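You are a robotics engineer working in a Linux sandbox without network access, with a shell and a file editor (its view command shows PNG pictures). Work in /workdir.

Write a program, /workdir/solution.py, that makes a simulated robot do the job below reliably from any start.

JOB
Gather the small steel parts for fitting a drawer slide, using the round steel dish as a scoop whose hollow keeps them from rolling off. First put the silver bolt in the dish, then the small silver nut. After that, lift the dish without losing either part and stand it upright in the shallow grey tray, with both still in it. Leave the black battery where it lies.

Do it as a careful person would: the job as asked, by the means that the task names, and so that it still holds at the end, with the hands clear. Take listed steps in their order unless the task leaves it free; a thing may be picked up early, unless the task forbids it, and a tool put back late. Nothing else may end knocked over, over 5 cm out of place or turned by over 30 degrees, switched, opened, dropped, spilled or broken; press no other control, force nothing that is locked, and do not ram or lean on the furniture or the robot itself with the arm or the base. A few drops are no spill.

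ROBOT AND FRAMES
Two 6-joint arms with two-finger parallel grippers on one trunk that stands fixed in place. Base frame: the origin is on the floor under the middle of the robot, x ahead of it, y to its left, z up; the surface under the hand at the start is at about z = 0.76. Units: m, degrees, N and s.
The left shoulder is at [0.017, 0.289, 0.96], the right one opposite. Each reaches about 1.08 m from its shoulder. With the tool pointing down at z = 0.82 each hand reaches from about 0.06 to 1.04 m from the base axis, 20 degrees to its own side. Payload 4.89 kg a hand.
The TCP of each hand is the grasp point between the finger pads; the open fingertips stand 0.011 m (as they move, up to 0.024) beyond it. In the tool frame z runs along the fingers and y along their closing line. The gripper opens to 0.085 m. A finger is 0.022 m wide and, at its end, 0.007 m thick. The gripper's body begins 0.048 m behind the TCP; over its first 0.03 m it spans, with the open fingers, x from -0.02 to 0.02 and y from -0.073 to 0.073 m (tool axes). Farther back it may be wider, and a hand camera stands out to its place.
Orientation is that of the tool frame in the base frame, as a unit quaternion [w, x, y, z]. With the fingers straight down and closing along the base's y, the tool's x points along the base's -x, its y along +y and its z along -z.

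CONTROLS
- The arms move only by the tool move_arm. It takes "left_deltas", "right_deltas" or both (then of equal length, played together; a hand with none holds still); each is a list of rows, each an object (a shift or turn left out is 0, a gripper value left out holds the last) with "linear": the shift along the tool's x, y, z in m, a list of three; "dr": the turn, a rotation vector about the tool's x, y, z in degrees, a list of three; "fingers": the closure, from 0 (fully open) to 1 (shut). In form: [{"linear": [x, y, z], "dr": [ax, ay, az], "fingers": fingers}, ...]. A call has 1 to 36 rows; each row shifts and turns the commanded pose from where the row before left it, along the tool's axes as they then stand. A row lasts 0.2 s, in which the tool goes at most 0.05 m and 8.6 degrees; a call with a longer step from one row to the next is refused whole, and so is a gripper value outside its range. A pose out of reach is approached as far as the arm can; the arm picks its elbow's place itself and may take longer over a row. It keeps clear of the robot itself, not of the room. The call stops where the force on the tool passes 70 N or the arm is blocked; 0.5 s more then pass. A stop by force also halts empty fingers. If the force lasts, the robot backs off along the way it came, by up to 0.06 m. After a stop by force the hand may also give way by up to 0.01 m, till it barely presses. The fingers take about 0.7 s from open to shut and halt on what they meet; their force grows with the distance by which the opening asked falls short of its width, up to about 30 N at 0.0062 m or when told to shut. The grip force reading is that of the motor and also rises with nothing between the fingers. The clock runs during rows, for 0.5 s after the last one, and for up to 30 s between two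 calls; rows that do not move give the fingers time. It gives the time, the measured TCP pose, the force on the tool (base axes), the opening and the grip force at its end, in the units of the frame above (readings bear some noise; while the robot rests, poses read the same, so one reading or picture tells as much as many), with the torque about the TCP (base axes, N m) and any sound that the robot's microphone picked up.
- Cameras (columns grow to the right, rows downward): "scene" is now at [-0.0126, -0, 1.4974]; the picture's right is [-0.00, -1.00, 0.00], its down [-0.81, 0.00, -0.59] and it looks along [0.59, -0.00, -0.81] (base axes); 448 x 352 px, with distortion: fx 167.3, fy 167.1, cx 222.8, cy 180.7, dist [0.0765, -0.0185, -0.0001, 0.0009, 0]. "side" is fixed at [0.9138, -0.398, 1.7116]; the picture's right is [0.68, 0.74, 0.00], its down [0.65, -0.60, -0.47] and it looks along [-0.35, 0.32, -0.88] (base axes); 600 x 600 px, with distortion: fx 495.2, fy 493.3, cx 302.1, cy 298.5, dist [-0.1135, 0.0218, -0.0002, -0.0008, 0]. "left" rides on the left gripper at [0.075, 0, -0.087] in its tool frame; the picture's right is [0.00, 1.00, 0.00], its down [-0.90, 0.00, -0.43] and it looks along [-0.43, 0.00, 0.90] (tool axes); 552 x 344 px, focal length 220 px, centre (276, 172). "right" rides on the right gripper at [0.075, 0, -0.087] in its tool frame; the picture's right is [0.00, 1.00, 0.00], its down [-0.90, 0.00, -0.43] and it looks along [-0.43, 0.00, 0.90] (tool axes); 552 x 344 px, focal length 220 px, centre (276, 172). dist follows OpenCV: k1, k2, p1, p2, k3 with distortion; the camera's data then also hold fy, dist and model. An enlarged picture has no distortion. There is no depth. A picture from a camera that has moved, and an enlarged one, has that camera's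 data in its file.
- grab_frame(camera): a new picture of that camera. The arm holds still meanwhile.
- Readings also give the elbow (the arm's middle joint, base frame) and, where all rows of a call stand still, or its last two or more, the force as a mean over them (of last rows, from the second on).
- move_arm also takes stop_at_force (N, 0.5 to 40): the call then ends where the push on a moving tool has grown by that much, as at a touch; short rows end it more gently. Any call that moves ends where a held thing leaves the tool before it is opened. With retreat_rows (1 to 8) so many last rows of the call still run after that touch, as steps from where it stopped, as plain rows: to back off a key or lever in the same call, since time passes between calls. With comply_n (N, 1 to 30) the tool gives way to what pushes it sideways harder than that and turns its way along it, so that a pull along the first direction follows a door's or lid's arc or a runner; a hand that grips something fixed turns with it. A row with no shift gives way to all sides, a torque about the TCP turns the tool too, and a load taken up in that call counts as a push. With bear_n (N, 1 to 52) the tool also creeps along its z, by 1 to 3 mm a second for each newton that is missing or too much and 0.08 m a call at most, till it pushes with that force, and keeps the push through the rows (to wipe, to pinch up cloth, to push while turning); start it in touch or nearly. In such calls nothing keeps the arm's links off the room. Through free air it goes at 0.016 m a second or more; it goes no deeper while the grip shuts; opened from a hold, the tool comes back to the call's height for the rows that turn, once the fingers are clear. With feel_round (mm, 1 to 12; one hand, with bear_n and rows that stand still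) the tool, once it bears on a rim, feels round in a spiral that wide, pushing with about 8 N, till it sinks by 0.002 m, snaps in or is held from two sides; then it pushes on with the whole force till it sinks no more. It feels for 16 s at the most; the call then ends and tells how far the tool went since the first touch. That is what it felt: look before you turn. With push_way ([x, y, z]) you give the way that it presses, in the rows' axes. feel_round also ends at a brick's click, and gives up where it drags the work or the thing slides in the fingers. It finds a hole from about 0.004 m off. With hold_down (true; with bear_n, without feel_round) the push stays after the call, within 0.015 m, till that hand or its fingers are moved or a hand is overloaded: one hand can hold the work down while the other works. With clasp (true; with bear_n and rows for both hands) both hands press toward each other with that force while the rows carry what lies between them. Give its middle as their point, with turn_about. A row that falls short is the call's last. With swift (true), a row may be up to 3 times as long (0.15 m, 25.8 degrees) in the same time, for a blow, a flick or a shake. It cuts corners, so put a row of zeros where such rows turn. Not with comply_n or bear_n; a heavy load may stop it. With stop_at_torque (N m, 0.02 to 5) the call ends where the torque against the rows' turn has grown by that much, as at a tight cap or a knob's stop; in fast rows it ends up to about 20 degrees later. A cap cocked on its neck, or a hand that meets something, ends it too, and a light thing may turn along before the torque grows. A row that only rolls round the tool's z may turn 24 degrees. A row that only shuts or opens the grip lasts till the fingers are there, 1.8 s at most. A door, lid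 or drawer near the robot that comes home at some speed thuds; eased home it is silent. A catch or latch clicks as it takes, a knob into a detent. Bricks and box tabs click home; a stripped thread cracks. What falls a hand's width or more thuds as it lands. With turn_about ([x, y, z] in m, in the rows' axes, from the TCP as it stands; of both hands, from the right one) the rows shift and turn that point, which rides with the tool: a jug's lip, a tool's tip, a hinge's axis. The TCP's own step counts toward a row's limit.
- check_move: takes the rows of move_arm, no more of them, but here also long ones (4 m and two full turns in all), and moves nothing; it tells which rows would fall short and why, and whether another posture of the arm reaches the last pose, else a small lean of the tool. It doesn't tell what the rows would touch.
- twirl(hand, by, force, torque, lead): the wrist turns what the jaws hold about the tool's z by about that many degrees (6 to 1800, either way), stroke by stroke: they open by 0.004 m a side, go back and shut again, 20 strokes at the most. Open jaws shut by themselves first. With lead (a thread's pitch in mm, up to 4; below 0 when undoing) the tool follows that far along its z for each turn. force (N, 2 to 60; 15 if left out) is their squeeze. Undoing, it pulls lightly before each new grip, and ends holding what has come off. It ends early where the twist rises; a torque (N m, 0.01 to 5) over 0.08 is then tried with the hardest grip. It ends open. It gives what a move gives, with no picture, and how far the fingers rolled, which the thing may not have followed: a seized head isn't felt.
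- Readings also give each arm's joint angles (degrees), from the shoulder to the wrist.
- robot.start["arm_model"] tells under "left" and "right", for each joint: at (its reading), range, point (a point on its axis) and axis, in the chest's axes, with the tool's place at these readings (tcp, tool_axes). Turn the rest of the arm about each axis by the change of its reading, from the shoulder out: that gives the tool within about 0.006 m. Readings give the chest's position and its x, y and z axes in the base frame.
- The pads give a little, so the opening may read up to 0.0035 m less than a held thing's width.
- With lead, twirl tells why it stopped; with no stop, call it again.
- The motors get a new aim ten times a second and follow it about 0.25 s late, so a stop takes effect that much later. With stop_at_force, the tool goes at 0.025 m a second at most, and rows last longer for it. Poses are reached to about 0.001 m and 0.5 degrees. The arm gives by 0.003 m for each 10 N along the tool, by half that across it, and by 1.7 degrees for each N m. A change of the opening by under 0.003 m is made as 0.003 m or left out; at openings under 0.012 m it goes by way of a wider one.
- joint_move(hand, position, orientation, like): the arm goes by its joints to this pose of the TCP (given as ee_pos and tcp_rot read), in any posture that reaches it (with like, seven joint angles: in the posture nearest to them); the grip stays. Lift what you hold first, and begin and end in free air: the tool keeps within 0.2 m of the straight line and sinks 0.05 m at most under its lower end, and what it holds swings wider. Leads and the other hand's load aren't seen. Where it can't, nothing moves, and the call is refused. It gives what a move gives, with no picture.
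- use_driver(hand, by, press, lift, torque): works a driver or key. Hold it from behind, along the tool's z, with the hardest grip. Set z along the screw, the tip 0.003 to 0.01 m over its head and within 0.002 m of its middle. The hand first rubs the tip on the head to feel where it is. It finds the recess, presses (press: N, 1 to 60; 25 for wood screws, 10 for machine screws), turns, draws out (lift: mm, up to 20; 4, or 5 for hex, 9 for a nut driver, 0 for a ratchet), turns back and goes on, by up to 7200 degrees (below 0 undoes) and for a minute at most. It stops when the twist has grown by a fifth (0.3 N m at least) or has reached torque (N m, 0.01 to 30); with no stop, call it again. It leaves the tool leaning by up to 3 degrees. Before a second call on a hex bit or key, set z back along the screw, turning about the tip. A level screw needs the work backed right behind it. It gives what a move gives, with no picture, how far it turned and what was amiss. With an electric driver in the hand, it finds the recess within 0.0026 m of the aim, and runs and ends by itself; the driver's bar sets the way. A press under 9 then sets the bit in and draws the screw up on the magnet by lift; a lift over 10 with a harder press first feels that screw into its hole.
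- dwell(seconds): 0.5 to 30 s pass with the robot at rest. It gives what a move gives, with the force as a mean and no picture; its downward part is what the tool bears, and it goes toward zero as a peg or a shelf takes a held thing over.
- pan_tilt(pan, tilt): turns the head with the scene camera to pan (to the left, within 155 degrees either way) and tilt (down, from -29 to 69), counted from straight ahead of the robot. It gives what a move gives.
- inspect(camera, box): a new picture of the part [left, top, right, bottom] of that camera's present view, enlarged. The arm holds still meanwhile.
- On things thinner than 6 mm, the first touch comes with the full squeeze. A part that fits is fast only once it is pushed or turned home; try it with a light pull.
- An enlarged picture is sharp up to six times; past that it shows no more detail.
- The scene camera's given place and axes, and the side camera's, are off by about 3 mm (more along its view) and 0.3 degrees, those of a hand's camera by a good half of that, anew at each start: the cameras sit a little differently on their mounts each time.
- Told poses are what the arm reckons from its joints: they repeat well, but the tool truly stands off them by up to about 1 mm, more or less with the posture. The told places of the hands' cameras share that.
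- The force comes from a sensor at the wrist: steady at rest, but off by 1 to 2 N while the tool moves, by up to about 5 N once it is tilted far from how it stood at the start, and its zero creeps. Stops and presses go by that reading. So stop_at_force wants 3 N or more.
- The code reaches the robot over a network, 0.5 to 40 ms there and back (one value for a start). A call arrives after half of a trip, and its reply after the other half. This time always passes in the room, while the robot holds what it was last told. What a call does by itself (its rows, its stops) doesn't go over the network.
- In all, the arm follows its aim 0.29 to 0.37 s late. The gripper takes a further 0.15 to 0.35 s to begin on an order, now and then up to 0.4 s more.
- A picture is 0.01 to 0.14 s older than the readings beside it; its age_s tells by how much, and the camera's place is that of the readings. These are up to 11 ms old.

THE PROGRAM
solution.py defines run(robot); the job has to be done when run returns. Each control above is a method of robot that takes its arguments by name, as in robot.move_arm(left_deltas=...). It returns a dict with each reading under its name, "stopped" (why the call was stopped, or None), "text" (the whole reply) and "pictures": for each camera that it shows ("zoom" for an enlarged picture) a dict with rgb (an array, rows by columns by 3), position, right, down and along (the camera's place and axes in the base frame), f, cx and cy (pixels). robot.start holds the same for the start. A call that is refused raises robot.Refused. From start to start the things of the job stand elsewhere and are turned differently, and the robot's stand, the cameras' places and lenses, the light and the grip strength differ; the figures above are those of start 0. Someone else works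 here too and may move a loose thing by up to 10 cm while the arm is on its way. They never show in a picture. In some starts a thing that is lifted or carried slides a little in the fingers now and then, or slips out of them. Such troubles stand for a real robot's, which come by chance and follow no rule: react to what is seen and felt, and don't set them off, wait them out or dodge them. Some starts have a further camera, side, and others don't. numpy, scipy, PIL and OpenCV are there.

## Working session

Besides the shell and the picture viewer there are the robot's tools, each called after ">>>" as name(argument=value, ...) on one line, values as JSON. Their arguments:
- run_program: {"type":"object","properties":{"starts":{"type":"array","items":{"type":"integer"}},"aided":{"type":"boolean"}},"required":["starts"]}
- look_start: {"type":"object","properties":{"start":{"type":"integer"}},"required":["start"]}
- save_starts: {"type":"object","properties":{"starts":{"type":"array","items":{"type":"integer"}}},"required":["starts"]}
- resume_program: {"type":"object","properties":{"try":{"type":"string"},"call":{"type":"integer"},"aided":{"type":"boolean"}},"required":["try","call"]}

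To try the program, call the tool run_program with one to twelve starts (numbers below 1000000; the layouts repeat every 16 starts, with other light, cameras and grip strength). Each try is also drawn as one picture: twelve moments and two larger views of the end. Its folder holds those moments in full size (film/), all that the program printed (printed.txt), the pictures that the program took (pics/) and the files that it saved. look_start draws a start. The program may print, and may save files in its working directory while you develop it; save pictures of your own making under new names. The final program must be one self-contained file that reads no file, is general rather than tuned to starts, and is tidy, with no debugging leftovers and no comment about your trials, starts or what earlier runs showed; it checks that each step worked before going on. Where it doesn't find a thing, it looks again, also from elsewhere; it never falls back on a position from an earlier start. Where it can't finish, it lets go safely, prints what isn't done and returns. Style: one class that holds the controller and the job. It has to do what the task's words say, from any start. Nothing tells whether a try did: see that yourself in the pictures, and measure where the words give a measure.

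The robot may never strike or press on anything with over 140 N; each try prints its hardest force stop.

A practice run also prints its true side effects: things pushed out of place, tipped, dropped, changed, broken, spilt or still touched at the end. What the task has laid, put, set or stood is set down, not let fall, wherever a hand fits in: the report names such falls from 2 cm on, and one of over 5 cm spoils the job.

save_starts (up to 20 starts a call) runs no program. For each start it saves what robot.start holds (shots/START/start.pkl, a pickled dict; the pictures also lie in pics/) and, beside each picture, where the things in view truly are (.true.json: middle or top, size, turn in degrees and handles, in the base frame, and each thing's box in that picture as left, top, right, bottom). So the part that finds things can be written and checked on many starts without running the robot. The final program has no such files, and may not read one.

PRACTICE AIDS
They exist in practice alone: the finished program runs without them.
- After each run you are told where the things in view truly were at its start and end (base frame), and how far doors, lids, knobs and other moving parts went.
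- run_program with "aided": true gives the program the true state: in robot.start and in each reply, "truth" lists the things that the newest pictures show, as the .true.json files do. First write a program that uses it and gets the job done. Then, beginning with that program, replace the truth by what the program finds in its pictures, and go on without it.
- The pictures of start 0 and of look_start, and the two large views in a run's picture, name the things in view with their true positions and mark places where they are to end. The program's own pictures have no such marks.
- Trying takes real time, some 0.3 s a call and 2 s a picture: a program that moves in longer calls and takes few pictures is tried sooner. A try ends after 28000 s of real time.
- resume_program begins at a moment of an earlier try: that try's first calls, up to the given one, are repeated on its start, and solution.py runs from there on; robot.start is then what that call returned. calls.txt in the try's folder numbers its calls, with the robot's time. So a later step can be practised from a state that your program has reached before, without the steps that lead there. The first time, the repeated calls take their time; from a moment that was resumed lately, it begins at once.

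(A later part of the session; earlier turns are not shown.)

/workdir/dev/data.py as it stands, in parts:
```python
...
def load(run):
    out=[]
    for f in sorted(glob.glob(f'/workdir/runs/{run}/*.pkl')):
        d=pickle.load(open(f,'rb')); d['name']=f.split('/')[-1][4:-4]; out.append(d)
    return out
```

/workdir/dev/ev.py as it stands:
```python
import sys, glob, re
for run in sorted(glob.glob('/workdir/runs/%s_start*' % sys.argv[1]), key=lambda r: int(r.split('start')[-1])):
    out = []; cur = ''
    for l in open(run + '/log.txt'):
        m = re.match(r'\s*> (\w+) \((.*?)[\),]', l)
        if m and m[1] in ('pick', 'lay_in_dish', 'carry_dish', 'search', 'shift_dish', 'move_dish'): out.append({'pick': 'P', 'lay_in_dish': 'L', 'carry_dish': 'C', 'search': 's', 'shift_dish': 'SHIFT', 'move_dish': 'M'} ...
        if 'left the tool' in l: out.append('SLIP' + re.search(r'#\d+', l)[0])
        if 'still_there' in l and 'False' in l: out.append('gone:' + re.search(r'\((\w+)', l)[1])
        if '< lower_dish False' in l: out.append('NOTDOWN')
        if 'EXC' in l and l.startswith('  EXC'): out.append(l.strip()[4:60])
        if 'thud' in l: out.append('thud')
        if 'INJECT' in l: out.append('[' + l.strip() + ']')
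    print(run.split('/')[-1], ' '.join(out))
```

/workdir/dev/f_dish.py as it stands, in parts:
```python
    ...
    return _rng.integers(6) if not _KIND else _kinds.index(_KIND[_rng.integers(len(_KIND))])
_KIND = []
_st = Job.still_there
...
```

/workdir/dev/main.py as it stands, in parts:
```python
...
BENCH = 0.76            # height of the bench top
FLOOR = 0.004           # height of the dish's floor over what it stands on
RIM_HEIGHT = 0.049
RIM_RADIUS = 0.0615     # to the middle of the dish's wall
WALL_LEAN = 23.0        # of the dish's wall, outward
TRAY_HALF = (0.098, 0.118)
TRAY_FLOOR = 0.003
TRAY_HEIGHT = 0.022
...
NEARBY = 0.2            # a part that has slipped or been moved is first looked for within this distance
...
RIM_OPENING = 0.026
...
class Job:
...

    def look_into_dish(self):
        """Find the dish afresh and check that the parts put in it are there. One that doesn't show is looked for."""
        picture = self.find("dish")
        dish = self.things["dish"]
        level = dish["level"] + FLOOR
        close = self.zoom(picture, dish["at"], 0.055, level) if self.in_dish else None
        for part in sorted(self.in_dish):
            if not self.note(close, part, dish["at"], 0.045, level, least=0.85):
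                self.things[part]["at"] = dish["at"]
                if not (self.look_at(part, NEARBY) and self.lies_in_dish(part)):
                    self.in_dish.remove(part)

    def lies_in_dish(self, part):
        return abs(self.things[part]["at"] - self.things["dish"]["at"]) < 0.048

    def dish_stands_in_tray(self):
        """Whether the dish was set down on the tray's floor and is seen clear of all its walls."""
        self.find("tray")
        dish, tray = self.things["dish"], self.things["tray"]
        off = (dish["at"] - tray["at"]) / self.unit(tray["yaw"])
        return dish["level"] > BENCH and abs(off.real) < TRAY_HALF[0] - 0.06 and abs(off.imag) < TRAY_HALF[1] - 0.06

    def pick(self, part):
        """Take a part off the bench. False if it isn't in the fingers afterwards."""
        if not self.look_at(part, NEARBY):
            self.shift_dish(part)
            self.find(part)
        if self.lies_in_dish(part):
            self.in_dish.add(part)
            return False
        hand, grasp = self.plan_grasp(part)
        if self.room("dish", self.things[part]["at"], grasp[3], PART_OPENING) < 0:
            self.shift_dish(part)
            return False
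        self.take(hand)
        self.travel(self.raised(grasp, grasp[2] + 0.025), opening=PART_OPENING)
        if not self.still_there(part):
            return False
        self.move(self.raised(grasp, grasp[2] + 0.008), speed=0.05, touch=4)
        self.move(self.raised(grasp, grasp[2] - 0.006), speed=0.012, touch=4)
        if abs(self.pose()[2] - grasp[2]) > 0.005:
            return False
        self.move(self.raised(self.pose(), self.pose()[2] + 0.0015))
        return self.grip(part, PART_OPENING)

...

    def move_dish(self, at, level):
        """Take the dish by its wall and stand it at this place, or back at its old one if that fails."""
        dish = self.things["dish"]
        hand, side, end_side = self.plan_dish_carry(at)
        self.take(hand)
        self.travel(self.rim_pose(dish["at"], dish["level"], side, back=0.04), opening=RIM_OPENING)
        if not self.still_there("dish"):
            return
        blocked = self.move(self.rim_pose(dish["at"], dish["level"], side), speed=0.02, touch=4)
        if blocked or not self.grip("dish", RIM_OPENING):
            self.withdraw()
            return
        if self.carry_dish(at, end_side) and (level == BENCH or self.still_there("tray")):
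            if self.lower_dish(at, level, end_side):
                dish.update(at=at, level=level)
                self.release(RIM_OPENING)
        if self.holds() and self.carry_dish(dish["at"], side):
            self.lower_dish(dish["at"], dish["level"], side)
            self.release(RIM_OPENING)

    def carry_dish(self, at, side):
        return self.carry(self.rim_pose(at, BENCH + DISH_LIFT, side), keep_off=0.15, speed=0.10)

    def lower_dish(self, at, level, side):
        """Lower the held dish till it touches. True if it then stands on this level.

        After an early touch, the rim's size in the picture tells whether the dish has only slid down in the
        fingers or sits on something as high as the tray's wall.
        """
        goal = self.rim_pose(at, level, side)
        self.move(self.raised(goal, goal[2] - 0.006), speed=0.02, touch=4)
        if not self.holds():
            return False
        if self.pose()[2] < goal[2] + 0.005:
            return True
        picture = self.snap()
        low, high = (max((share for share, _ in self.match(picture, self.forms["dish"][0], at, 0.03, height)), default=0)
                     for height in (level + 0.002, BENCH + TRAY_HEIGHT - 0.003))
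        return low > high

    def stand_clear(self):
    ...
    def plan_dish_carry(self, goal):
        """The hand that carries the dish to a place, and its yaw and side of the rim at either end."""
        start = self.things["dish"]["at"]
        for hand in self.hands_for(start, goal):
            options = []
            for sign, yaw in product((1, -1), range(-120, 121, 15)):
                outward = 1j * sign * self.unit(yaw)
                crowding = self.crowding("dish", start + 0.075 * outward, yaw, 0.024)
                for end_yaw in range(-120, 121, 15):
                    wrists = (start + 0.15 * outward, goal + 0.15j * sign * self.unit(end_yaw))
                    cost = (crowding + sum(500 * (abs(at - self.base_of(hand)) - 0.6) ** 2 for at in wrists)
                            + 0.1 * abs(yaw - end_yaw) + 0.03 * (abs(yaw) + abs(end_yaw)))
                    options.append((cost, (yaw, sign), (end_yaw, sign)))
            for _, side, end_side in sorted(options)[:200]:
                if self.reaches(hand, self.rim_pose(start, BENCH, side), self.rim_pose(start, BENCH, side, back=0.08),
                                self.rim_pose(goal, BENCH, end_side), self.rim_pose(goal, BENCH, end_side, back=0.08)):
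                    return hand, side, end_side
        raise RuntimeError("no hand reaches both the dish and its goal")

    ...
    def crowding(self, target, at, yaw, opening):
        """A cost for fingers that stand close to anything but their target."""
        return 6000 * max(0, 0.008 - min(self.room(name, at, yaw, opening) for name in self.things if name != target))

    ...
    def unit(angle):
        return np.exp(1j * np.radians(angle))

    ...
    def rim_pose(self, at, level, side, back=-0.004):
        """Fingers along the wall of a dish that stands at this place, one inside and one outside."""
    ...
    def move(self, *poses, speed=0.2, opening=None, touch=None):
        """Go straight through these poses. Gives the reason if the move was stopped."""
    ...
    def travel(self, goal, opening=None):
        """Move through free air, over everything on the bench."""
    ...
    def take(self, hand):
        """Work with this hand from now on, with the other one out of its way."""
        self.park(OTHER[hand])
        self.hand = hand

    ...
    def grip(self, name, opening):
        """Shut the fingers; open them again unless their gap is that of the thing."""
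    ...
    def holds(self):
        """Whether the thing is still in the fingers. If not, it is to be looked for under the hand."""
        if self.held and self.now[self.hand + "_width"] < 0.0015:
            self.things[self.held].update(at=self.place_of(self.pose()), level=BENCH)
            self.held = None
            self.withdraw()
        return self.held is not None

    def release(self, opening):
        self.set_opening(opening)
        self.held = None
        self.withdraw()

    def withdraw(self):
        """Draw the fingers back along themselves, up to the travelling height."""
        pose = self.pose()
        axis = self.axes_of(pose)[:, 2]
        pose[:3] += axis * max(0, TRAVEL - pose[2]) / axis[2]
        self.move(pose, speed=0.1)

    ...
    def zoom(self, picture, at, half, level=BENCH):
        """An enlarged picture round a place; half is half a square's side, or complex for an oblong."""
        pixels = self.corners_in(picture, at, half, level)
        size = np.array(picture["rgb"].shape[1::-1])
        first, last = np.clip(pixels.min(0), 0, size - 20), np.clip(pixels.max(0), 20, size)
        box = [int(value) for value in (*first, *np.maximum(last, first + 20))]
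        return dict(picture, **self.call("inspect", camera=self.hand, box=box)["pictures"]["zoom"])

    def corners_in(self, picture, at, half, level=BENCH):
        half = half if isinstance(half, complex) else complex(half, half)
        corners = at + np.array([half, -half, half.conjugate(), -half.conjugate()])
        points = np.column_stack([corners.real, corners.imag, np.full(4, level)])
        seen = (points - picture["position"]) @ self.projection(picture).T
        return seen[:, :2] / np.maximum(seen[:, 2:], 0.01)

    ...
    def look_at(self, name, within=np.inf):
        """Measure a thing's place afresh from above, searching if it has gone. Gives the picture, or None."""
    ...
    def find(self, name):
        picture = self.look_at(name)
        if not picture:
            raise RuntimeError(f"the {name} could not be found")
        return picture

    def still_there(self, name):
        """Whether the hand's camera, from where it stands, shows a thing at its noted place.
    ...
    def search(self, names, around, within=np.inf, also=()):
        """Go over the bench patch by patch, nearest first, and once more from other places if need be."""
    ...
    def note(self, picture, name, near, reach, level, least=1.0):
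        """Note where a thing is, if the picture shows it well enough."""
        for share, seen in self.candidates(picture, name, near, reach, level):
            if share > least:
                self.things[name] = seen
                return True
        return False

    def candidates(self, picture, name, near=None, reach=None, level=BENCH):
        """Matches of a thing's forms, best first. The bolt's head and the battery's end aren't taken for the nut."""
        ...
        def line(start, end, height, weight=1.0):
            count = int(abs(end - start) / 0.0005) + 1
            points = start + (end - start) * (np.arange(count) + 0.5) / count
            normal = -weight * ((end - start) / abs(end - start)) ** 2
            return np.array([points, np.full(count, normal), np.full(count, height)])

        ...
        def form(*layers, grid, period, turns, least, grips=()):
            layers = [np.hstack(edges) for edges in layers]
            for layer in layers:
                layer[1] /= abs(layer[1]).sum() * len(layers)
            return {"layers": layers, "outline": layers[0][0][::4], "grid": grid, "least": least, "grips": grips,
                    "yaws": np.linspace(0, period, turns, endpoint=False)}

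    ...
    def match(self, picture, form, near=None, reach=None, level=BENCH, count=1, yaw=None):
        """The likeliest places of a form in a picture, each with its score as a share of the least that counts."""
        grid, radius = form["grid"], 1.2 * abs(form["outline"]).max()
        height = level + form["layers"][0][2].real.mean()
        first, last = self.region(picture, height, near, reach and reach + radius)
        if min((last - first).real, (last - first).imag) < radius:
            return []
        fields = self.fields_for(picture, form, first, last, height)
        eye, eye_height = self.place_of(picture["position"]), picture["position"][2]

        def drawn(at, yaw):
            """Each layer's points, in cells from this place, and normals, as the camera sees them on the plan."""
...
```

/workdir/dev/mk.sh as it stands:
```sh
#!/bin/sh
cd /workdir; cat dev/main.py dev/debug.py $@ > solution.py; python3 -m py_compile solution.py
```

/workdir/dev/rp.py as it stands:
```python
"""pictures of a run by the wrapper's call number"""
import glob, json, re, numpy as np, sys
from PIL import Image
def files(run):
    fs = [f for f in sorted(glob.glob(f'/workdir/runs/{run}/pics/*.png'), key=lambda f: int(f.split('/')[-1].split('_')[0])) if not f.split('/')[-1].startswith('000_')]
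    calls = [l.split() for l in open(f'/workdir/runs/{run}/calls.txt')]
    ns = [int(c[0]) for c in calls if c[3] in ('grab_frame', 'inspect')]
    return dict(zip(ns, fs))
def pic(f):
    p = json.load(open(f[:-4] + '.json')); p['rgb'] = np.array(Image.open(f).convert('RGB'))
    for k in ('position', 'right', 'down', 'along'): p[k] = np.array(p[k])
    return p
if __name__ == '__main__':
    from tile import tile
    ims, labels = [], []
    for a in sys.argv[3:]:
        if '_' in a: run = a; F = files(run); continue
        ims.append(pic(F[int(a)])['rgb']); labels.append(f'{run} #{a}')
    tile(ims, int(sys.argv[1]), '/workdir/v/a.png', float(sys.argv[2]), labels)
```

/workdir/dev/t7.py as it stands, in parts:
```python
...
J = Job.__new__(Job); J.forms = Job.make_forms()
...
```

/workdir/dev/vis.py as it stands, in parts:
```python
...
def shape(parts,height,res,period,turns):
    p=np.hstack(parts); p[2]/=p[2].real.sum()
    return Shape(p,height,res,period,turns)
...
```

```bash
cd /workdir/dev && python3 - <<'EOF'
s = open('main.py').read()
def rep(old, new):
    global s
    assert s.count(old) == 1, (s.count(old), old)
    s = s.replace(old, new)
def between(a, b, new):
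    global s
    i = s.index(a); j = s.index(b, i)
    s = s[:i] + new + s[j:]

between('    def look_into_dish(self):', '    def lies_in_dish', '''    def look_into_dish(self):
        """Find the dish afresh and, if it stands level, check that the parts put in it are still there."""
        picture = self.find("dish")
        if not self.in_dish or self.tray_wall_under_dish():
            return
        dish = self.things["dish"]
        level = dish["level"] + FLOOR
        close = self.zoom(picture, dish["at"], 0.055, level)
        for part in sorted(self.in_dish):
            if not self.note(close, part, dish["at"], 0.045, level, least=0.85):
                self.things[part]["at"] = dish["at"]
                if not (self.look_at(part, NEARBY) and self.lies_in_dish(part)):
                    self.in_dish.remove(part)

''')
between('    def dish_stands_in_tray(self):', '    def pick(self', '''    def dish_stands_in_tray(self):
        """Whether the dish was set down on the tray's floor and is seen clear of all its walls."""
        self.find("tray")
        return self.things["dish"]["level"] > BENCH and self.past_tray_walls().max() < -DISH_SIDE

    def past_tray_walls(self):
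        """How far the dish's middle lies beyond the tray's long walls, and beyond its short ones."""
        dish, tray = self.things["dish"], self.things["tray"]
        off = (dish["at"] - tray["at"]) / self.unit(tray["yaw"])
        return np.abs([off.real, off.imag]) - TRAY_HALF

    def tray_wall_under_dish(self):
        """The direction of the tray's wall that the dish sits on, tilted; 0 if it is clear of them all."""
        past = self.past_tray_walls()
        return self.unit(self.things["tray"]["yaw"] + 90 * (past[0] > past[1])) if abs(past.max()) < DISH_SIDE else 0

''')
rep('''RIM_RADIUS = 0.0615     # to the middle of the dish's wall
''', '''RIM_RADIUS = 0.0615     # to the middle of the dish's wall
DISH_SIDE = 0.056       # a dish whose middle is this far from the tray's wall is clear of it
''')
between('    def move_dish(self, at, level):', '    def carry_dish', '''    def move_dish(self, at, level):
        """Take the dish by its wall and stand it at this place, or back at its old one if that fails."""
        dish, tilted = self.things["dish"], bool(self.tray_wall_under_dish())
        hand, side, end_side = self.plan_dish_carry(at)
        if not self.take_dish(hand, side, dish["level"] + 0.008 * tilted):
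            return
        if self.carry_dish(at, end_side) and (tilted or level == BENCH or self.still_there("tray")):
            if self.lower_dish(at, level, end_side) or tilted and self.holds():
                dish.update(at=at, level=level)
                self.release(RIM_OPENING)
        if self.holds() and self.carry_dish(dish["at"], side):
            self.lower_dish(dish["at"], dish["level"], side)
            self.release(RIM_OPENING)

    def take_dish(self, hand, side, level):
        """Slide the fingers down either face of the dish's wall and shut them. False if they don't hold it."""
        at = self.things["dish"]["at"]
        self.take(hand)
        self.travel(self.rim_pose(at, level, side, back=0.04), opening=RIM_OPENING)
        if not self.still_there("dish"):
            return False
        blocked = self.move(self.rim_pose(at, level, side), speed=0.02, touch=4)
        if blocked or not self.grip("dish", RIM_OPENING):
            self.withdraw()
        return self.holds()

''')
rep('''        low, high = (max((share for share, _ in self.match(picture, self.forms["dish"][0], at, 0.03, height)), default=0)
                     for height in (level + 0.002, BENCH + TRAY_HEIGHT - 0.003))
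        return low > high
''', '''        low, high = (self.candidates(picture, "dish", at, 0.03, height) for height in (level + 0.002, level + 0.016))
        return bool(low) and (not high or low[0][0] > high[0][0])
''')
rep('''        """The hand that carries the dish to a place, and its yaw and side of the rim at either end."""
        start = self.things["dish"]["at"]
''', '''        """The hand that carries the dish to a place, and its yaw and side of the rim at either end.

        A dish that sits on the tray's wall is taken in line with that wall, where its own wall leans as usual.
        """
        start, under = self.things["dish"]["at"], self.tray_wall_under_dish()
''')
rep('''                crowding = self.crowding("dish", start + 0.075 * outward, yaw, 0.024)
''', '''                hindrance = (500 * abs((outward / under).imag) if under
                             else self.crowding("dish", start + 0.075 * outward, yaw, 0.024))
''')
rep('''                    cost = (crowding + sum(500''', '''                    cost = (hindrance + sum(500''')
open('main.py', 'w').write(s)
f = open('f_dish.py').read()
f = f.replace("_KIND = []", "_KIND = ['shallow', 'fall_wall', 'fall_wall']")
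open('f_dish.py', 'w').write(f)
EOF
awk 'length > 120 {print FILENAME": "FNR}' main.py; cd /workdir && sh dev/mk.sh dev/f_dish.py
```

```text
(no output)
```

>>> run_program(starts=[16,17,18,19,20,21,23,24,25,26,28,31], aided=true)

```text
start 16: the program ran to its end; ended at 138 s after 106 calls; force stops 0; side effects: none; picture: runs/015_start16/film.png
truly, at the start (base frame, m): bolt middle [0.58, -0.262, 0.769], turned -144.0 degrees; steel dish middle [0.743, -0.215, 0.784], turned -171.0 degrees; nut middle [0.647, -0.382, 0.764], turned 150.0 degrees; bench tray top [0.694, 0.336, 0.763], turned -54.0 degrees; old tape strip middle [0.623, -0.485, 0.763]; bench tray middle [0.694, 0.336, 0.771], turned -54.0 degrees; battery middle [0.834, -0.03, 0.767], turned -90.0 degrees
truly, at the end (base frame, m): bolt middle [0.694, 0.348, 0.776], turned -163.0 degrees; steel dish middle [0.7, 0.324, 0.787], turned -169.0 degrees; nut middle [0.698, 0.333, 0.771], turned 107.0 degrees; bench tray top [0.694, 0.336, 0.763], turned -54.0 degrees
Done: the dish stands in the tray with the bolt and the nut in it.

start 17: the program ran to its end; ended at 110 s after 86 calls; force stops 0; side effects: none; picture: runs/015_start17/film.png
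truly, at the start (base frame, m): bolt middle [0.55, -0.427, 0.769], turned -12.0 degrees; steel dish middle [0.452, -0.134, 0.784], turned -84.0 degrees; nut middle [0.79, -0.149, 0.764], turned 11.0 degrees; bench tray top [0.596, 0.168, 0.763], turned -71.0 degrees; bench tray middle [0.596, 0.168, 0.771], turned -71.0 degrees; old tape strip middle [0.673, -0.535, 0.763]; battery middle [0.78, -0.199, 0.767], turned -90.0 degrees
truly, at the end (base frame, m): bolt middle [0.594, 0.168, 0.776], turned -13.0 degrees; steel dish middle [0.593, 0.164, 0.787], turned -84.0 degrees; nut middle [0.592, 0.142, 0.771], turned 25.0 degrees; bench tray top [0.596, 0.168, 0.763], turned -71.0 degrees
Done: the dish stands in the tray with the bolt and the nut in it.

start 18: the program ran to its end; ended at 160 s after 121 calls; force stops 0; side effects: none; picture: runs/015_start18/film.png
truly, at the start (base frame, m): bolt middle [0.39, -0.129, 0.769], turned 73.0 degrees; steel dish middle [0.533, 0.005, 0.784], turned -32.0 degrees; nut middle [0.544, -0.295, 0.764], turned 85.0 degrees; bench tray top [0.668, 0.411, 0.763], turned 170.0 degrees; bench tray middle [0.668, 0.411, 0.771], turned 170.0 degrees; battery middle [0.66, -0.03, 0.767], turned -90.0 degrees; old tape strip middle [0.623, -0.485, 0.763]
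truly, at the end (base frame, m): bolt middle [0.674, 0.407, 0.776], turned 32.0 degrees; steel dish middle [0.66, 0.412, 0.787], turned -97.0 degrees; nut middle [0.693, 0.403, 0.771], turned -10.0 degrees; bench tray top [0.668, 0.411, 0.763], turned 170.0 degrees
Done: the dish stands in the tray with the bolt and the nut in it.

start 19: the program ran to its end; ended at 144 s after 131 calls; force stops 0; side effects: none; picture: runs/015_start19/film.png
truly, at the start (base frame, m): bolt middle [0.338, -0.138, 0.769], turned 117.0 degrees; steel dish middle [0.485, -0.01, 0.784], turned 38.0 degrees; nut middle [0.625, -0.172, 0.764], turned -48.0 degrees; bench tray top [0.411, 0.254, 0.763], turned 132.0 degrees; bench tray middle [0.411, 0.254, 0.771], turned 132.0 degrees; battery middle [0.605, -0.03, 0.767], turned -90.0 degrees
truly, at the end (base frame, m): bolt middle [0.402, 0.256, 0.775], turned 70.0 degrees; steel dish middle [0.421, 0.241, 0.787], turned -13.0 degrees; nut middle [0.388, 0.254, 0.771], turned -57.0 degrees; bench tray top [0.411, 0.254, 0.763], turned 132.0 degrees
Done: the dish stands in the tray with the bolt and the nut in it.

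start 20: the program ran to its end; ended at 195 s after 153 calls; force stops 0; side effects: none; picture: runs/015_start20/film.png
truly, at the start (base frame, m): bolt middle [0.361, 0.117, 0.769], turned -51.0 degrees; steel dish middle [0.422, -0.09, 0.784], turned 79.0 degrees; nut middle [0.77, -0.144, 0.764], turned -82.0 degrees; bench tray top [0.455, 0.339, 0.763], turned 147.0 degrees; bench tray middle [0.455, 0.339, 0.771], turned 147.0 degrees; battery middle [0.68, 0.069, 0.767], turned -90.0 degrees
truly, at the end (base frame, m): bolt middle [0.446, 0.343, 0.776], turned -84.0 degrees; steel dish middle [0.462, 0.348, 0.787], turned 51.0 degrees; nut middle [0.43, 0.345, 0.771], turned -82.0 degrees; bench tray top [0.455, 0.339, 0.763], turned 147.0 degrees
Done: the dish stands in the tray with the bolt and the nut in it.

start 21: the program ran to its end; ended at 145 s after 118 calls; force stops 0; side effects: none; picture: runs/015_start21/film.png
truly, at the start (base frame, m): bolt middle [0.359, -0.24, 0.769], turned -117.0 degrees; steel dish middle [0.55, -0.12, 0.784], turned -70.0 degrees; nut middle [0.8, -0.345, 0.764], turned 58.0 degrees; bench tray top [0.43, 0.182, 0.763], turned -67.0 degrees; bench tray middle [0.43, 0.182, 0.771], turned -67.0 degrees; old tape strip middle [0.573, -0.435, 0.763]; battery middle [0.68, -0.091, 0.767], turned -90.0 degrees
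truly, at the end (base frame, m): bolt middle [0.421, 0.175, 0.776], turned -171.0 degrees; steel dish middle [0.425, 0.198, 0.787], turned -83.0 degrees; nut middle [0.434, 0.164, 0.771], turned 12.0 degrees; bench tray top [0.43, 0.182, 0.763], turned -67.0 degrees; old tape strip middle [0.573, -0.435, 0.763]
Done: the dish stands in the tray with the bolt and the nut in it.

start 23: the program ran to its end; ended at 193 s after 170 calls; force stops 0; side effects: none; picture: runs/015_start23/film.png
truly, at the start (base frame, m): bolt middle [0.417, 0.034, 0.769], turned -22.0 degrees; steel dish middle [0.534, 0.2, 0.784], turned 109.0 degrees; nut middle [0.447, -0.109, 0.764], turned -31.0 degrees; bench tray top [0.854, 0.444, 0.763], turned 166.0 degrees; bench tray middle [0.854, 0.444, 0.771], turned 166.0 degrees; battery middle [0.73, 0.16, 0.767], turned -90.0 degrees
truly, at the end (base frame, m): bolt middle [0.849, 0.444, 0.776], turned -18.0 degrees; steel dish middle [0.861, 0.457, 0.787], turned 84.0 degrees; nut middle [0.844, 0.427, 0.771], turned -5.0 degrees; bench tray top [0.854, 0.444, 0.763], turned 166.0 degrees
Done: the dish stands in the tray with the bolt and the nut in it.

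start 24: the program ran to its end; ended at 113 s after 104 calls; force stops 0; side effects: none; picture: runs/015_start24/film.png
truly, at the start (base frame, m): bolt middle [0.533, -0.197, 0.769], turned 19.0 degrees; steel dish middle [0.739, -0.289, 0.784], turned -157.0 degrees; nut middle [0.394, -0.307, 0.764], turned -76.0 degrees; bench tray top [0.59, 0.055, 0.763], turned 53.0 degrees; bench tray middle [0.59, 0.055, 0.771], turned 53.0 degrees; old tape strip middle [0.623, -0.485, 0.763]; battery middle [0.73, -0.146, 0.767], turned -90.0 degrees
truly, at the end (base frame, m): bolt middle [0.589, 0.065, 0.776], turned 17.0 degrees; steel dish middle [0.592, 0.058, 0.787], turned -158.0 degrees; nut middle [0.602, 0.042, 0.771], turned -123.0 degrees; bench tray top [0.59, 0.055, 0.763], turned 53.0 degrees
Done: the dish stands in the tray with the bolt and the nut in it.

start 25: the program ran to its end; ended at 283 s after 255 calls; force stops 0; side effects: none; picture: runs/015_start25/film.png
truly, at the start (base frame, m): bolt middle [0.491, -0.381, 0.769], turned -57.0 degrees; steel dish middle [0.61, 0.033, 0.784], turned -136.0 degrees; nut middle [0.891, -0.113, 0.764], turned 155.0 degrees; bench tray top [0.803, 0.344, 0.763], turned 94.0 degrees; battery middle [0.78, -0.022, 0.767], turned -90.0 degrees; bench tray middle [0.803, 0.344, 0.771], turned 94.0 degrees
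truly, at the end (base frame, m): bolt middle [0.808, 0.341, 0.774], turned -132.0 degrees; steel dish middle [0.799, 0.332, 0.787], turned -145.0 degrees; nut middle [0.828, 0.332, 0.771], turned 139.0 degrees; bench tray top [0.803, 0.344, 0.763], turned 95.0 degrees
Done: the dish stands in the tray with the bolt and the nut in it.

start 26: the program ran to its end; ended at 245 s after 177 calls; force stops 0; side effects: none; picture: runs/015_start26/film.png
truly, at the start (base frame, m): bolt middle [0.454, -0.379, 0.769], turned 98.0 degrees; steel dish middle [0.517, -0.041, 0.784], turned 76.0 degrees; nut middle [0.469, -0.297, 0.764], turned -72.0 degrees; bench tray top [0.745, 0.334, 0.763], turned -165.0 degrees; battery middle [0.659, -0.03, 0.767], turned -90.0 degrees; old tape strip middle [0.673, -0.485, 0.763]; bench tray middle [0.745, 0.334, 0.771], turned -165.0 degrees
truly, at the end (base frame, m): bolt middle [0.761, 0.33, 0.776], turned 79.0 degrees; steel dish middle [0.733, 0.334, 0.787], turned 55.0 degrees; nut middle [0.748, 0.336, 0.771], turned -94.0 degrees; bench tray top [0.745, 0.334, 0.763], turned -165.0 degrees
Done: the dish stands in the tray with the bolt and the nut in it.

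start 28: the program ran to its end; ended at 1118 s after 1003 calls; force stops 0; side effects: bolt was let fall 4 cm into its place; picture: runs/015_start28/film.png
truly, at the start (base frame, m): bolt middle [0.438, -0.216, 0.769], turned 178.0 degrees; steel dish middle [0.617, -0.079, 0.784], turned -173.0 degrees; nut middle [0.802, -0.39, 0.764], turned 10.0 degrees; bench tray top [0.768, 0.218, 0.763], turned 118.0 degrees; old tape strip middle [0.673, -0.535, 0.763]; bench tray middle [0.768, 0.218, 0.771], turned 118.0 degrees
truly, at the end (base frame, m): bolt middle [0.539, 0.097, 0.792], turned 110.0 degrees; steel dish middle [0.564, 0.099, 0.784], turned -170.0 degrees; nut middle [0.802, -0.39, 0.764], turned 10.0 degrees; bench tray top [0.768, 0.218, 0.763], turned 118.0 degrees
Not done: the bolt in the dish, the nut in the dish, the dish in the tray (the bolt could not be found).

start 31: the program ran to its end; ended at 167 s after 138 calls; force stops 0; side effects: none; picture: runs/015_start31/film.png
truly, at the start (base frame, m): bolt middle [0.486, 0.064, 0.769], turned 7.0 degrees; steel dish middle [0.619, 0.157, 0.784], turned 173.0 degrees; nut middle [0.578, -0.185, 0.764], turned 141.0 degrees; bench tray top [0.876, 0.25, 0.763], turned 107.0 degrees; battery middle [0.748, -0.03, 0.767], turned -90.0 degrees; old tape strip middle [0.673, -0.485, 0.763]
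truly, at the end (base frame, m): bolt middle [0.872, 0.267, 0.776], turned -5.0 degrees; steel dish middle [0.869, 0.24, 0.787], turned 178.0 degrees; nut middle [0.902, 0.251, 0.771], turned -140.0 degrees; bench tray top [0.876, 0.25, 0.763], turned 107.0 degrees
Done: the dish stands in the tray with the bolt and the nut in it.
```

```bash
cd /workdir && python3 dev/ev.py 015 | cut -c1-260; for s in 16 17 18 19 20 21 23 24 25 26 31; do echo -n "$s: "; awk '/INJECT/{f=1} f' runs/015_start$s/log.txt | grep -E "match.*dish.*0\.030" | sed 's/.*0.030, \(0.7[0-9]*\).*-> ((\([0-9.]*\),.*/\1:\2/; s/\(.\{11\}\).*/\1/' | tr '\n' ' '; echo; done; awk '/> lay_in_dish \(bolt/{f=1} f' runs/015_start28/log.txt | cut -c1-200 | grep -v "edge, " | head -24
```

```text
015_start16 s:dish P:bolt L:bolt P:nut L:nut [INJECT fall_wall] M:0.69 [INJECT past_edge=-0.017] s:dish M:0.69
015_start17 s:dish P:bolt L:bolt P:nut L:nut [INJECT shallow] M:0.59
015_start18 s:dish P:bolt L:bolt P:nut L:nut [INJECT fall_wall] M:0.66 [INJECT past_edge=-0.015] M:0.66 gone:dish M:0.66
015_start19 s:dish P:bolt gone:bolt P:bolt s:bolt L:bolt P:nut L:nut [INJECT fall_wall] M:0.41 [INJECT past_edge=-0.015] s:dish M:0.41
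015_start20 s:dish P:bolt L:bolt P:nut L:nut [INJECT fall_wall] M:0.45 [INJECT past_edge=0.014] s:dish M:0.45
015_start21 s:dish P:bolt L:bolt P:nut L:nut [INJECT fall_wall] M:0.42 [INJECT past_edge=0.017] M:0.42 gone:dish M:0.42
015_start23 s:dish P:bolt gone:bolt P:bolt s:bolt L:bolt P:nut L:nut SLIP#100 P:nut s:nut L:nut [INJECT fall_wall] M:0.85 [INJECT past_edge=0.037] s:dish M:0.85 NOTDOWN
015_start24 s:dish P:bolt L:bolt P:nut L:nut [INJECT shallow] M:0.59
015_start25 s:dish P:bolt L:bolt SLIP#64 P:bolt s:bolt gone:bolt P:bolt s:bolt L:bolt SLIP#106 P:bolt s:bolt L:bolt SLIP#130 P:bolt L:bolt SLIP#147 P:bolt s:bolt L:bolt SLIP#171 P:bolt s:bolt L:bolt P:nut L:nut [INJECT fall_wall] M:0.79 [INJECT past_edge=-0.03
015_start26 s:dish P:bolt L:bolt P:nut L:nut [INJECT fall_wall] M:0.74 [INJECT past_edge=-0.021] s:dish M:0.74
015_start28 s:dish P:bolt L:bolt SLIP#42 P:bolt s:bolt SHIFT:bolt M:0.53 s:bolt RuntimeError('the bolt could not be found') s: P:bolt s:bolt SHIFT:bolt M:0.49 s:bolt RuntimeError('the bolt could not be found') s: P:bolt s:bolt SHIFT:bolt M:0.56 s:bolt s:bolt R
015_start31 s:dish P:bolt L:bolt P:nut L:nut [INJECT fall_wall] M:0.87 [INJECT past_edge=-0.018] s:dish M:0.87
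16: 
17: 0.765:0.787 0.779:0.366 
18: 
19: 
20: 
21: 
23: 0.765:0.651 0.779:0.711 
24: 0.765:1.051 0.779:0.663 
25:   match (pi 
26: 
31: 
> lay_in_dish (bolt)  t=52.7
  detour ((0.4375,-0.2144), (0.6164,-0.0698), 0.070) -> None
  #42 t=55.9 r 13 rows [0.6116 -0.0743 0.8463 -1 -0 0] w 0.0 F [-0.2, -0.2, 0.1] stopped in row 13 (right hand): the held thing left the tool; the commanded
     TRUE bolt [0.589, -0.085, 0.792] 102.0 94
     TRUE steel dish [0.616, -0.08, 0.784] -173.0 0
  #43 t=56.9 r 2 rows [0.6115 -0.0744 0.8801 -1 -0 0] w 0.0 F [0.2, 0.1, -0.7] 
     TRUE bolt [0.589, -0.085, 0.792] 114.0 94
> look_into_dish ()  t=56.9
  > look_at (dish)  t=56.9
    #44 t=58.1 r 3 rows [0.6574 -0.0765 0.9510 -0 -0 0] w 0.0853 F [0.2, -0.1, -0.2] 
    match (pic#45, dish, (0.6163,-0.0768), 0.150, 0.760, 3, None) -> ((2.124, dish (0.6154,-0.0776) 1), (0.328, dish (0.6234,0.0453) 0), (0.267, dish (0.7359,-0.0799) -0))
  < look_at pic#45
> pick (bolt)  t=58.1
  > look_at (bolt, 0.200)  t=58.1
    #46 t=59.2 r 1 rows [0.6577 -0.0743 0.9110 -0 -0 -0] w 0.0853 F [-0.2, -0.4, -0.2] 
    match (pic#48, bolt, (0.6116,-0.0743), 0.030, 0.760, 3, None) -> ((0.427, bolt (0.5941,-0.0844) 199), (0.316, bolt (0.6298,-0.0888) 309), (0.285, bolt (0.6096,-0.0568) 57))
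    > search ((bolt), (0.6116,-0.0743), 0.200)  t=59.2
      #49 t=60.9 r 4 rows [0.6480 -0.1100 1.0502 0 0 -0] w 0.0853 F [0.0, -0.2, -0.3] 
      match (pic#51, bolt, None, None, 0.760, 3, None) -> ((0.509, bolt (0.6434,-0.1125) 30), (0.496, bolt (0.6597,-0.0739) 291), (0.539, bolt (0.5764,-0.0795) 178))
      match (pic#52, bolt, None, None, 0.760, 3, None) -> ((0.532, bolt (0.8403,-0.0749) 91), (0.447, bolt (0.6601,-0.0803) 284), (0.512, bolt (0.7150,-0.0698) 181))
      #53 t=63.0 r 4 rows [0.5192 -0.1098 1.0502 -0 0 0] w 0.0853 F [0.1, -0.2, -0.6] 
      match (pic#55, bolt, None, None, 0.760, 3, None) -> ((0.327, bolt (0.5442,-0.0371) 336), (0.369, bolt (0.5409,-0.1027) 16), (0.297, bolt (0.4802,-0.1004) 350))
      #56 t=65.2 r 7 rows [0.6489 0.1103 1.0496 -0 -0 0] w 0.0853 F [0.4, -0.4, 0.1] 
      match (pic#58, bolt, None, None, 0.760, 3, None) -> ((0.656, bolt (0.6449,0.2512) 207), (0.503, bolt (0.6307,0.1682) 25), (0.486, bolt (0.5998,0.2264) 26))
```

```bash
cd /workdir && python3 - <<'EOF'
import glob, re, numpy as np
H = {'bolt': [], 'nut': []}; S = []
for run in sorted(glob.glob('runs/01[1-5]_start*')):
    L = open(run + '/log.txt').read().split('\n')
    for i, l in enumerate(L):
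        m = re.match(r'> lay_in_dish \((\w+)', l)
        if not m or 'INJECT' in L[i + 1]: continue
        for j in range(i + 1, i + 4):
            mv = re.search(r'#\d+ t=\S+ \w (\d+) rows \[(\S+) (\S+) (\S+) (\S+) (\S+) (\S+)\]', L[j])
            if mv: break
        if not mv: continue
        if 'left the tool' in L[j]:
            S.append((run[5:], m[1], re.search(r'row (\d+)', L[j])[1] + '/' + mv[1])); continue
        for k in range(j + 1, j + 4):
            t = re.search(r'TRUE %s \[(\S+), (\S+), (\S+)\] (\S+) (\S+)' % m[1], L[k])
            if t: H[m[1]].append((round((float(t[3]) - float(mv[4])) * 1000, 1), int(t[5]), float(mv[4]), abs(int(mv[6])) + abs(int(mv[7])), run[5:])); break
for p in H:
    a = sorted(H[p]); print(p, len(a), 'centre-TCP mm: low', a[:4], 'high', a[-2:], 'tcp z', min(x[2] for x in a), max(x[2] for x in a), 'tilts', sorted(set(x[1] for x in a)), 'leans', sorted(set(x[3] for x in a)))
print(len(S), ' '.join(s[1][0] + s[2] for s in S))
EOF
python3 - <<'EOF'
import json,glob
d=json.load(open(glob.glob('/workdir/shots/0/pics/*scene*.true.json')[0])) if glob.glob('/workdir/shots/0/pics/*scene*.true.json') else None
print([ (t['name'], t.get('size')) for t in (d if isinstance(d,list) else d.get('things', d.get('truth', [])))] if d else glob.glob('/workdir/shots/0/*'))
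EOF
cd dev; python3 rp.py 4 0.62 015_start28 45 47 48 51
```

```text
bolt 45 centre-TCP mm: low [(-23.2, 69, 0.8452, 0, '011_start45'), (-19.0, 116, 0.845, 0, '013_start13'), (-18.7, 119, 0.8457, 0, '014_start8'), (-18.5, 121, 0.8455, 0, '013_start0')] high [(-14.6, 1, 0.8446, 0, '014_start9'), (-14.4, 2, 0.8454, 0, '011_start43')] tcp z 0.8438 0.8467 tilts [0, 1, 2, 3, 4, 5, 7, 59, 62, 69, 116, 119, 120, 121, 172] leans [0]
nut 43 centre-TCP mm: low [(-21.5, 0, 0.8445, 0, '011_start31'), (-21.3, 0, 0.8453, 0, '014_start12'), (-21.2, 1, 0.8442, 0, '015_start31'), (-21.1, 1, 0.8421, 0, '011_start38')] high [(-15.9, 89, 0.8449, 0, '013_start0'), (-15.0, 0, 0.844, 0, '015_start18')] tcp z 0.8421 0.8483 tilts [0, 1, 89, 90, 91, 180] leans [0, 1]
21 b6/12 n6/22 b6/15 b6/13 n6/14 n5/16 n10/16 n4/12 b5/13 b6/10 n13/17 n7/19 n11/17 b9/13 n5/16 b6/22 b9/21 b5/19 b9/20 b11/18 b13/13
[('bolt', [0.058, 0.02, 0.017]), ('steel dish', [0.132, 0.129, 0.049]), ('nut', [0.019, 0.016, 0.008]), ('bench tray', [0.188, 0.228]), ('old tape strip', None), ('battery', [0.05, 0.014, 0.014]), ('bench tray', [0.2, 0.24, 0.022])]
```

View /workdir/v/a.png

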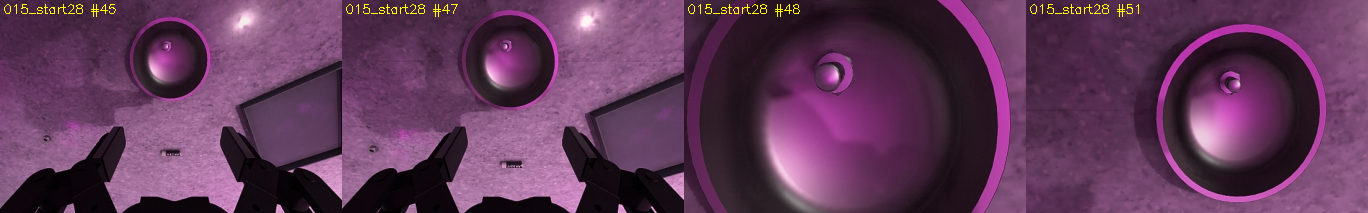

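```bash
cd /workdir/dev && sed -i 's/height = level + form\["layers"\]\[0\]\[2\].real.mean()/height = level + np.median(form["layers"][0][2].real)/' main.py && cat > t8.py <<'EOF'
import sys, glob, json, numpy as np, collections, pickle
sys.path.insert(0, '/workdir/dev')
from main import *
import rp
from t7 import line, form, J
from multiprocessing import Pool
def hexa(r, h, w=1.0):
    c = r * np.exp(1j * np.pi / 3 * np.arange(6))
    return np.hstack([line(a, b, h, w) for a, b in zip(c, np.roll(c, -1))])
def ring(radius, height, weight=1.0):
    normals = np.exp(1j * np.arange(0, 2 * np.pi, 0.0005 / radius))
    return np.array([radius * normals, weight * normals ** 2, np.full(len(normals), height)])
def f(e): return dict(form(e), yaws=np.linspace(0, 60, 4, endpoint=False))
V = {'a': f([hexa(0.0098, 0.006), ring(0.0046, 0.058, 2)]), 'b': f([hexa(0.0098, 0.006), ring(0.0042, 0.058, 1.5)]),
     'c': f([hexa(0.0098, 0.006), ring(0.0050, 0.057, 1.5)]), 'nut': dict(J.forms['nut'][0], least=1.0)}
def job(run):
    r = run.split('/')[-1]; files = rp.files(r); out = []
    ms = [json.loads(l) for l in open(run + '/matches.jsonl')]
    ms = [m for m in ms if m['name'] in ('bolt', 'nut') and m['who'] != ['still_there'] and 'bolt' in m['truth']]
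    seen = set(); budget = 25
    for m in ms:
        if m['n'] in seen: continue
        seen.add(m['n'])
        c, yaw, tilt = m['truth']['bolt']; true = complex(c[0], c[1]); up = c[2] > 0.785 and 80 < tilt < 100
        nut = complex(*m['truth']['nut'][0][:2]) if 'nut' in m['truth'] else 9
        p = rp.pic(files[m['n']]); p['opening'] = m['opening']
        near = complex(*m['near']) if m['near'] else None
        px = J.corners_in(p, true, 0.001)[0]; inview = (px > 20).all() and (px < np.array(p['rgb'].shape[1::-1]) - 20).all()
        if not (up and inview):
            budget -= 1
            if budget < 0: continue
        for k, fm in V.items():
            got = False
            for s, t in J.match(p, fm, near, m['reach'], m['level'], count=3):
                d = abs(t['at'] - true); kind = 'T' if d < 0.006 and up else 'N' if abs(t['at'] - nut) < 0.012 else 'B' if d < 0.035 else 'F'
                got |= kind == 'T'
                out.append((k, m['who'][0], kind, round(s, 3), r, m['n']))
            if up and inview and not got and (near is None or abs(near - true) < m['reach']): out.append((k, m['who'][0], 'T', 0, r, m['n']))
    return out
if __name__ == '__main__':
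    res = sum(Pool(2).map(job, sorted(glob.glob('/workdir/runs/01[35]_start*'))), [])
    for who in ('examine', 'leads', 'look_into_dish'):
        for k in V:
            best = collections.defaultdict(float)
            for x in res:
                if x[:3] == (k, who, 'T'): best[x[4:6]] = max(best[x[4:6]], x[3])
            print(who, k, 'T', *[r[-2:] + ':' + ' '.join('%.2f' % s for s in np.percentile([v for kk, v in best.items() if kk[0] == r] or [0], [0, 25, 50, 75, 100])) for r in ('013_start10', '015_start28')],
                  *[kind + ' ' + ' '.join('%.2f' % x[3] for x in sorted([x for x in res if x[:3] == (k, who, kind)], key=lambda x: -x[3])[:3]) for kind in ('FBN' if k != 'nut' else '')], sep=' | ')
EOF
time OMP_NUM_THREADS=1 python3 t8.py
```

```text
examine | a | T | 10:0.49 0.49 0.51 0.53 0.54 | 28:0.41 0.41 0.41 0.41 0.41 | F 0.24 0.22 0.21 | B 0.25 0.24 0.23 | N 0.44 0.43 0.42
examine | b | T | 10:0.53 0.54 0.54 0.56 0.57 | 28:0.58 0.58 0.58 0.58 0.58 | F 0.28 0.27 0.26 | B 0.24 0.24 0.23 | N 0.51 0.51 0.50
examine | c | T | 10:0.42 0.43 0.44 0.45 0.47 | 28:0.60 0.60 0.60 0.60 0.60 | F 0.26 0.25 0.25 | B 0.24 0.22 0.22 | N 0.47 0.45 0.45
examine | nut | T | 10:0.23 0.24 0.24 0.25 0.26 | 28:0.37 0.37 0.37 0.37 0.37
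leads | a | T | 10:0.00 0.50 0.53 0.55 0.63 | 28:0.00 0.00 0.22 0.51 0.62 | F 0.35 0.26 0.25 | B 0.23 0.15 0.14 | N 0.54 0.52 0.49
leads | b | T | 10:0.06 0.47 0.53 0.55 0.58 | 28:0.00 0.28 0.47 0.56 0.63 | F 0.35 0.29 0.29 | B 0.20 0.18 0.17 | N 0.65 0.64 0.63
leads | c | T | 10:0.36 0.44 0.49 0.50 0.57 | 28:0.00 0.15 0.32 0.43 0.56 | F 0.28 0.27 0.27 | B 0.20 0.18 0.17 | N 0.61 0.51 0.45
leads | nut | T | 10:0.23 0.28 0.29 0.31 0.33 | 28:0.00 0.24 0.28 0.35 0.38
look_into_dish | a | T | 10:0.00 0.00 0.00 0.00 0.00 | 28:0.00 0.00 0.00 0.00 0.00 | F 0.22 0.22 0.21 | B 0.25 0.25 0.24 | N 0.45 0.38 0.38
look_into_dish | b | T | 10:0.00 0.00 0.00 0.00 0.00 | 28:0.00 0.00 0.00 0.00 0.00 | F 0.24 0.21 0.20 | B 0.24 0.18 0.18 | N 0.49 0.46 0.46
look_into_dish | c | T | 10:0.00 0.00 0.00 0.00 0.00 | 28:0.00 0.00 0.00 0.00 0.00 | F 0.22 0.21 0.20 | B 0.25 0.21 0.21 | N 0.55 0.42 0.41
look_into_dish | nut | T | 10:0.00 0.00 0.00 0.00 0.00 | 28:0.00 0.00 0.00 0.00 0.00
real	0m51.862s
user	1m22.768s
sys	0m5.912s
```

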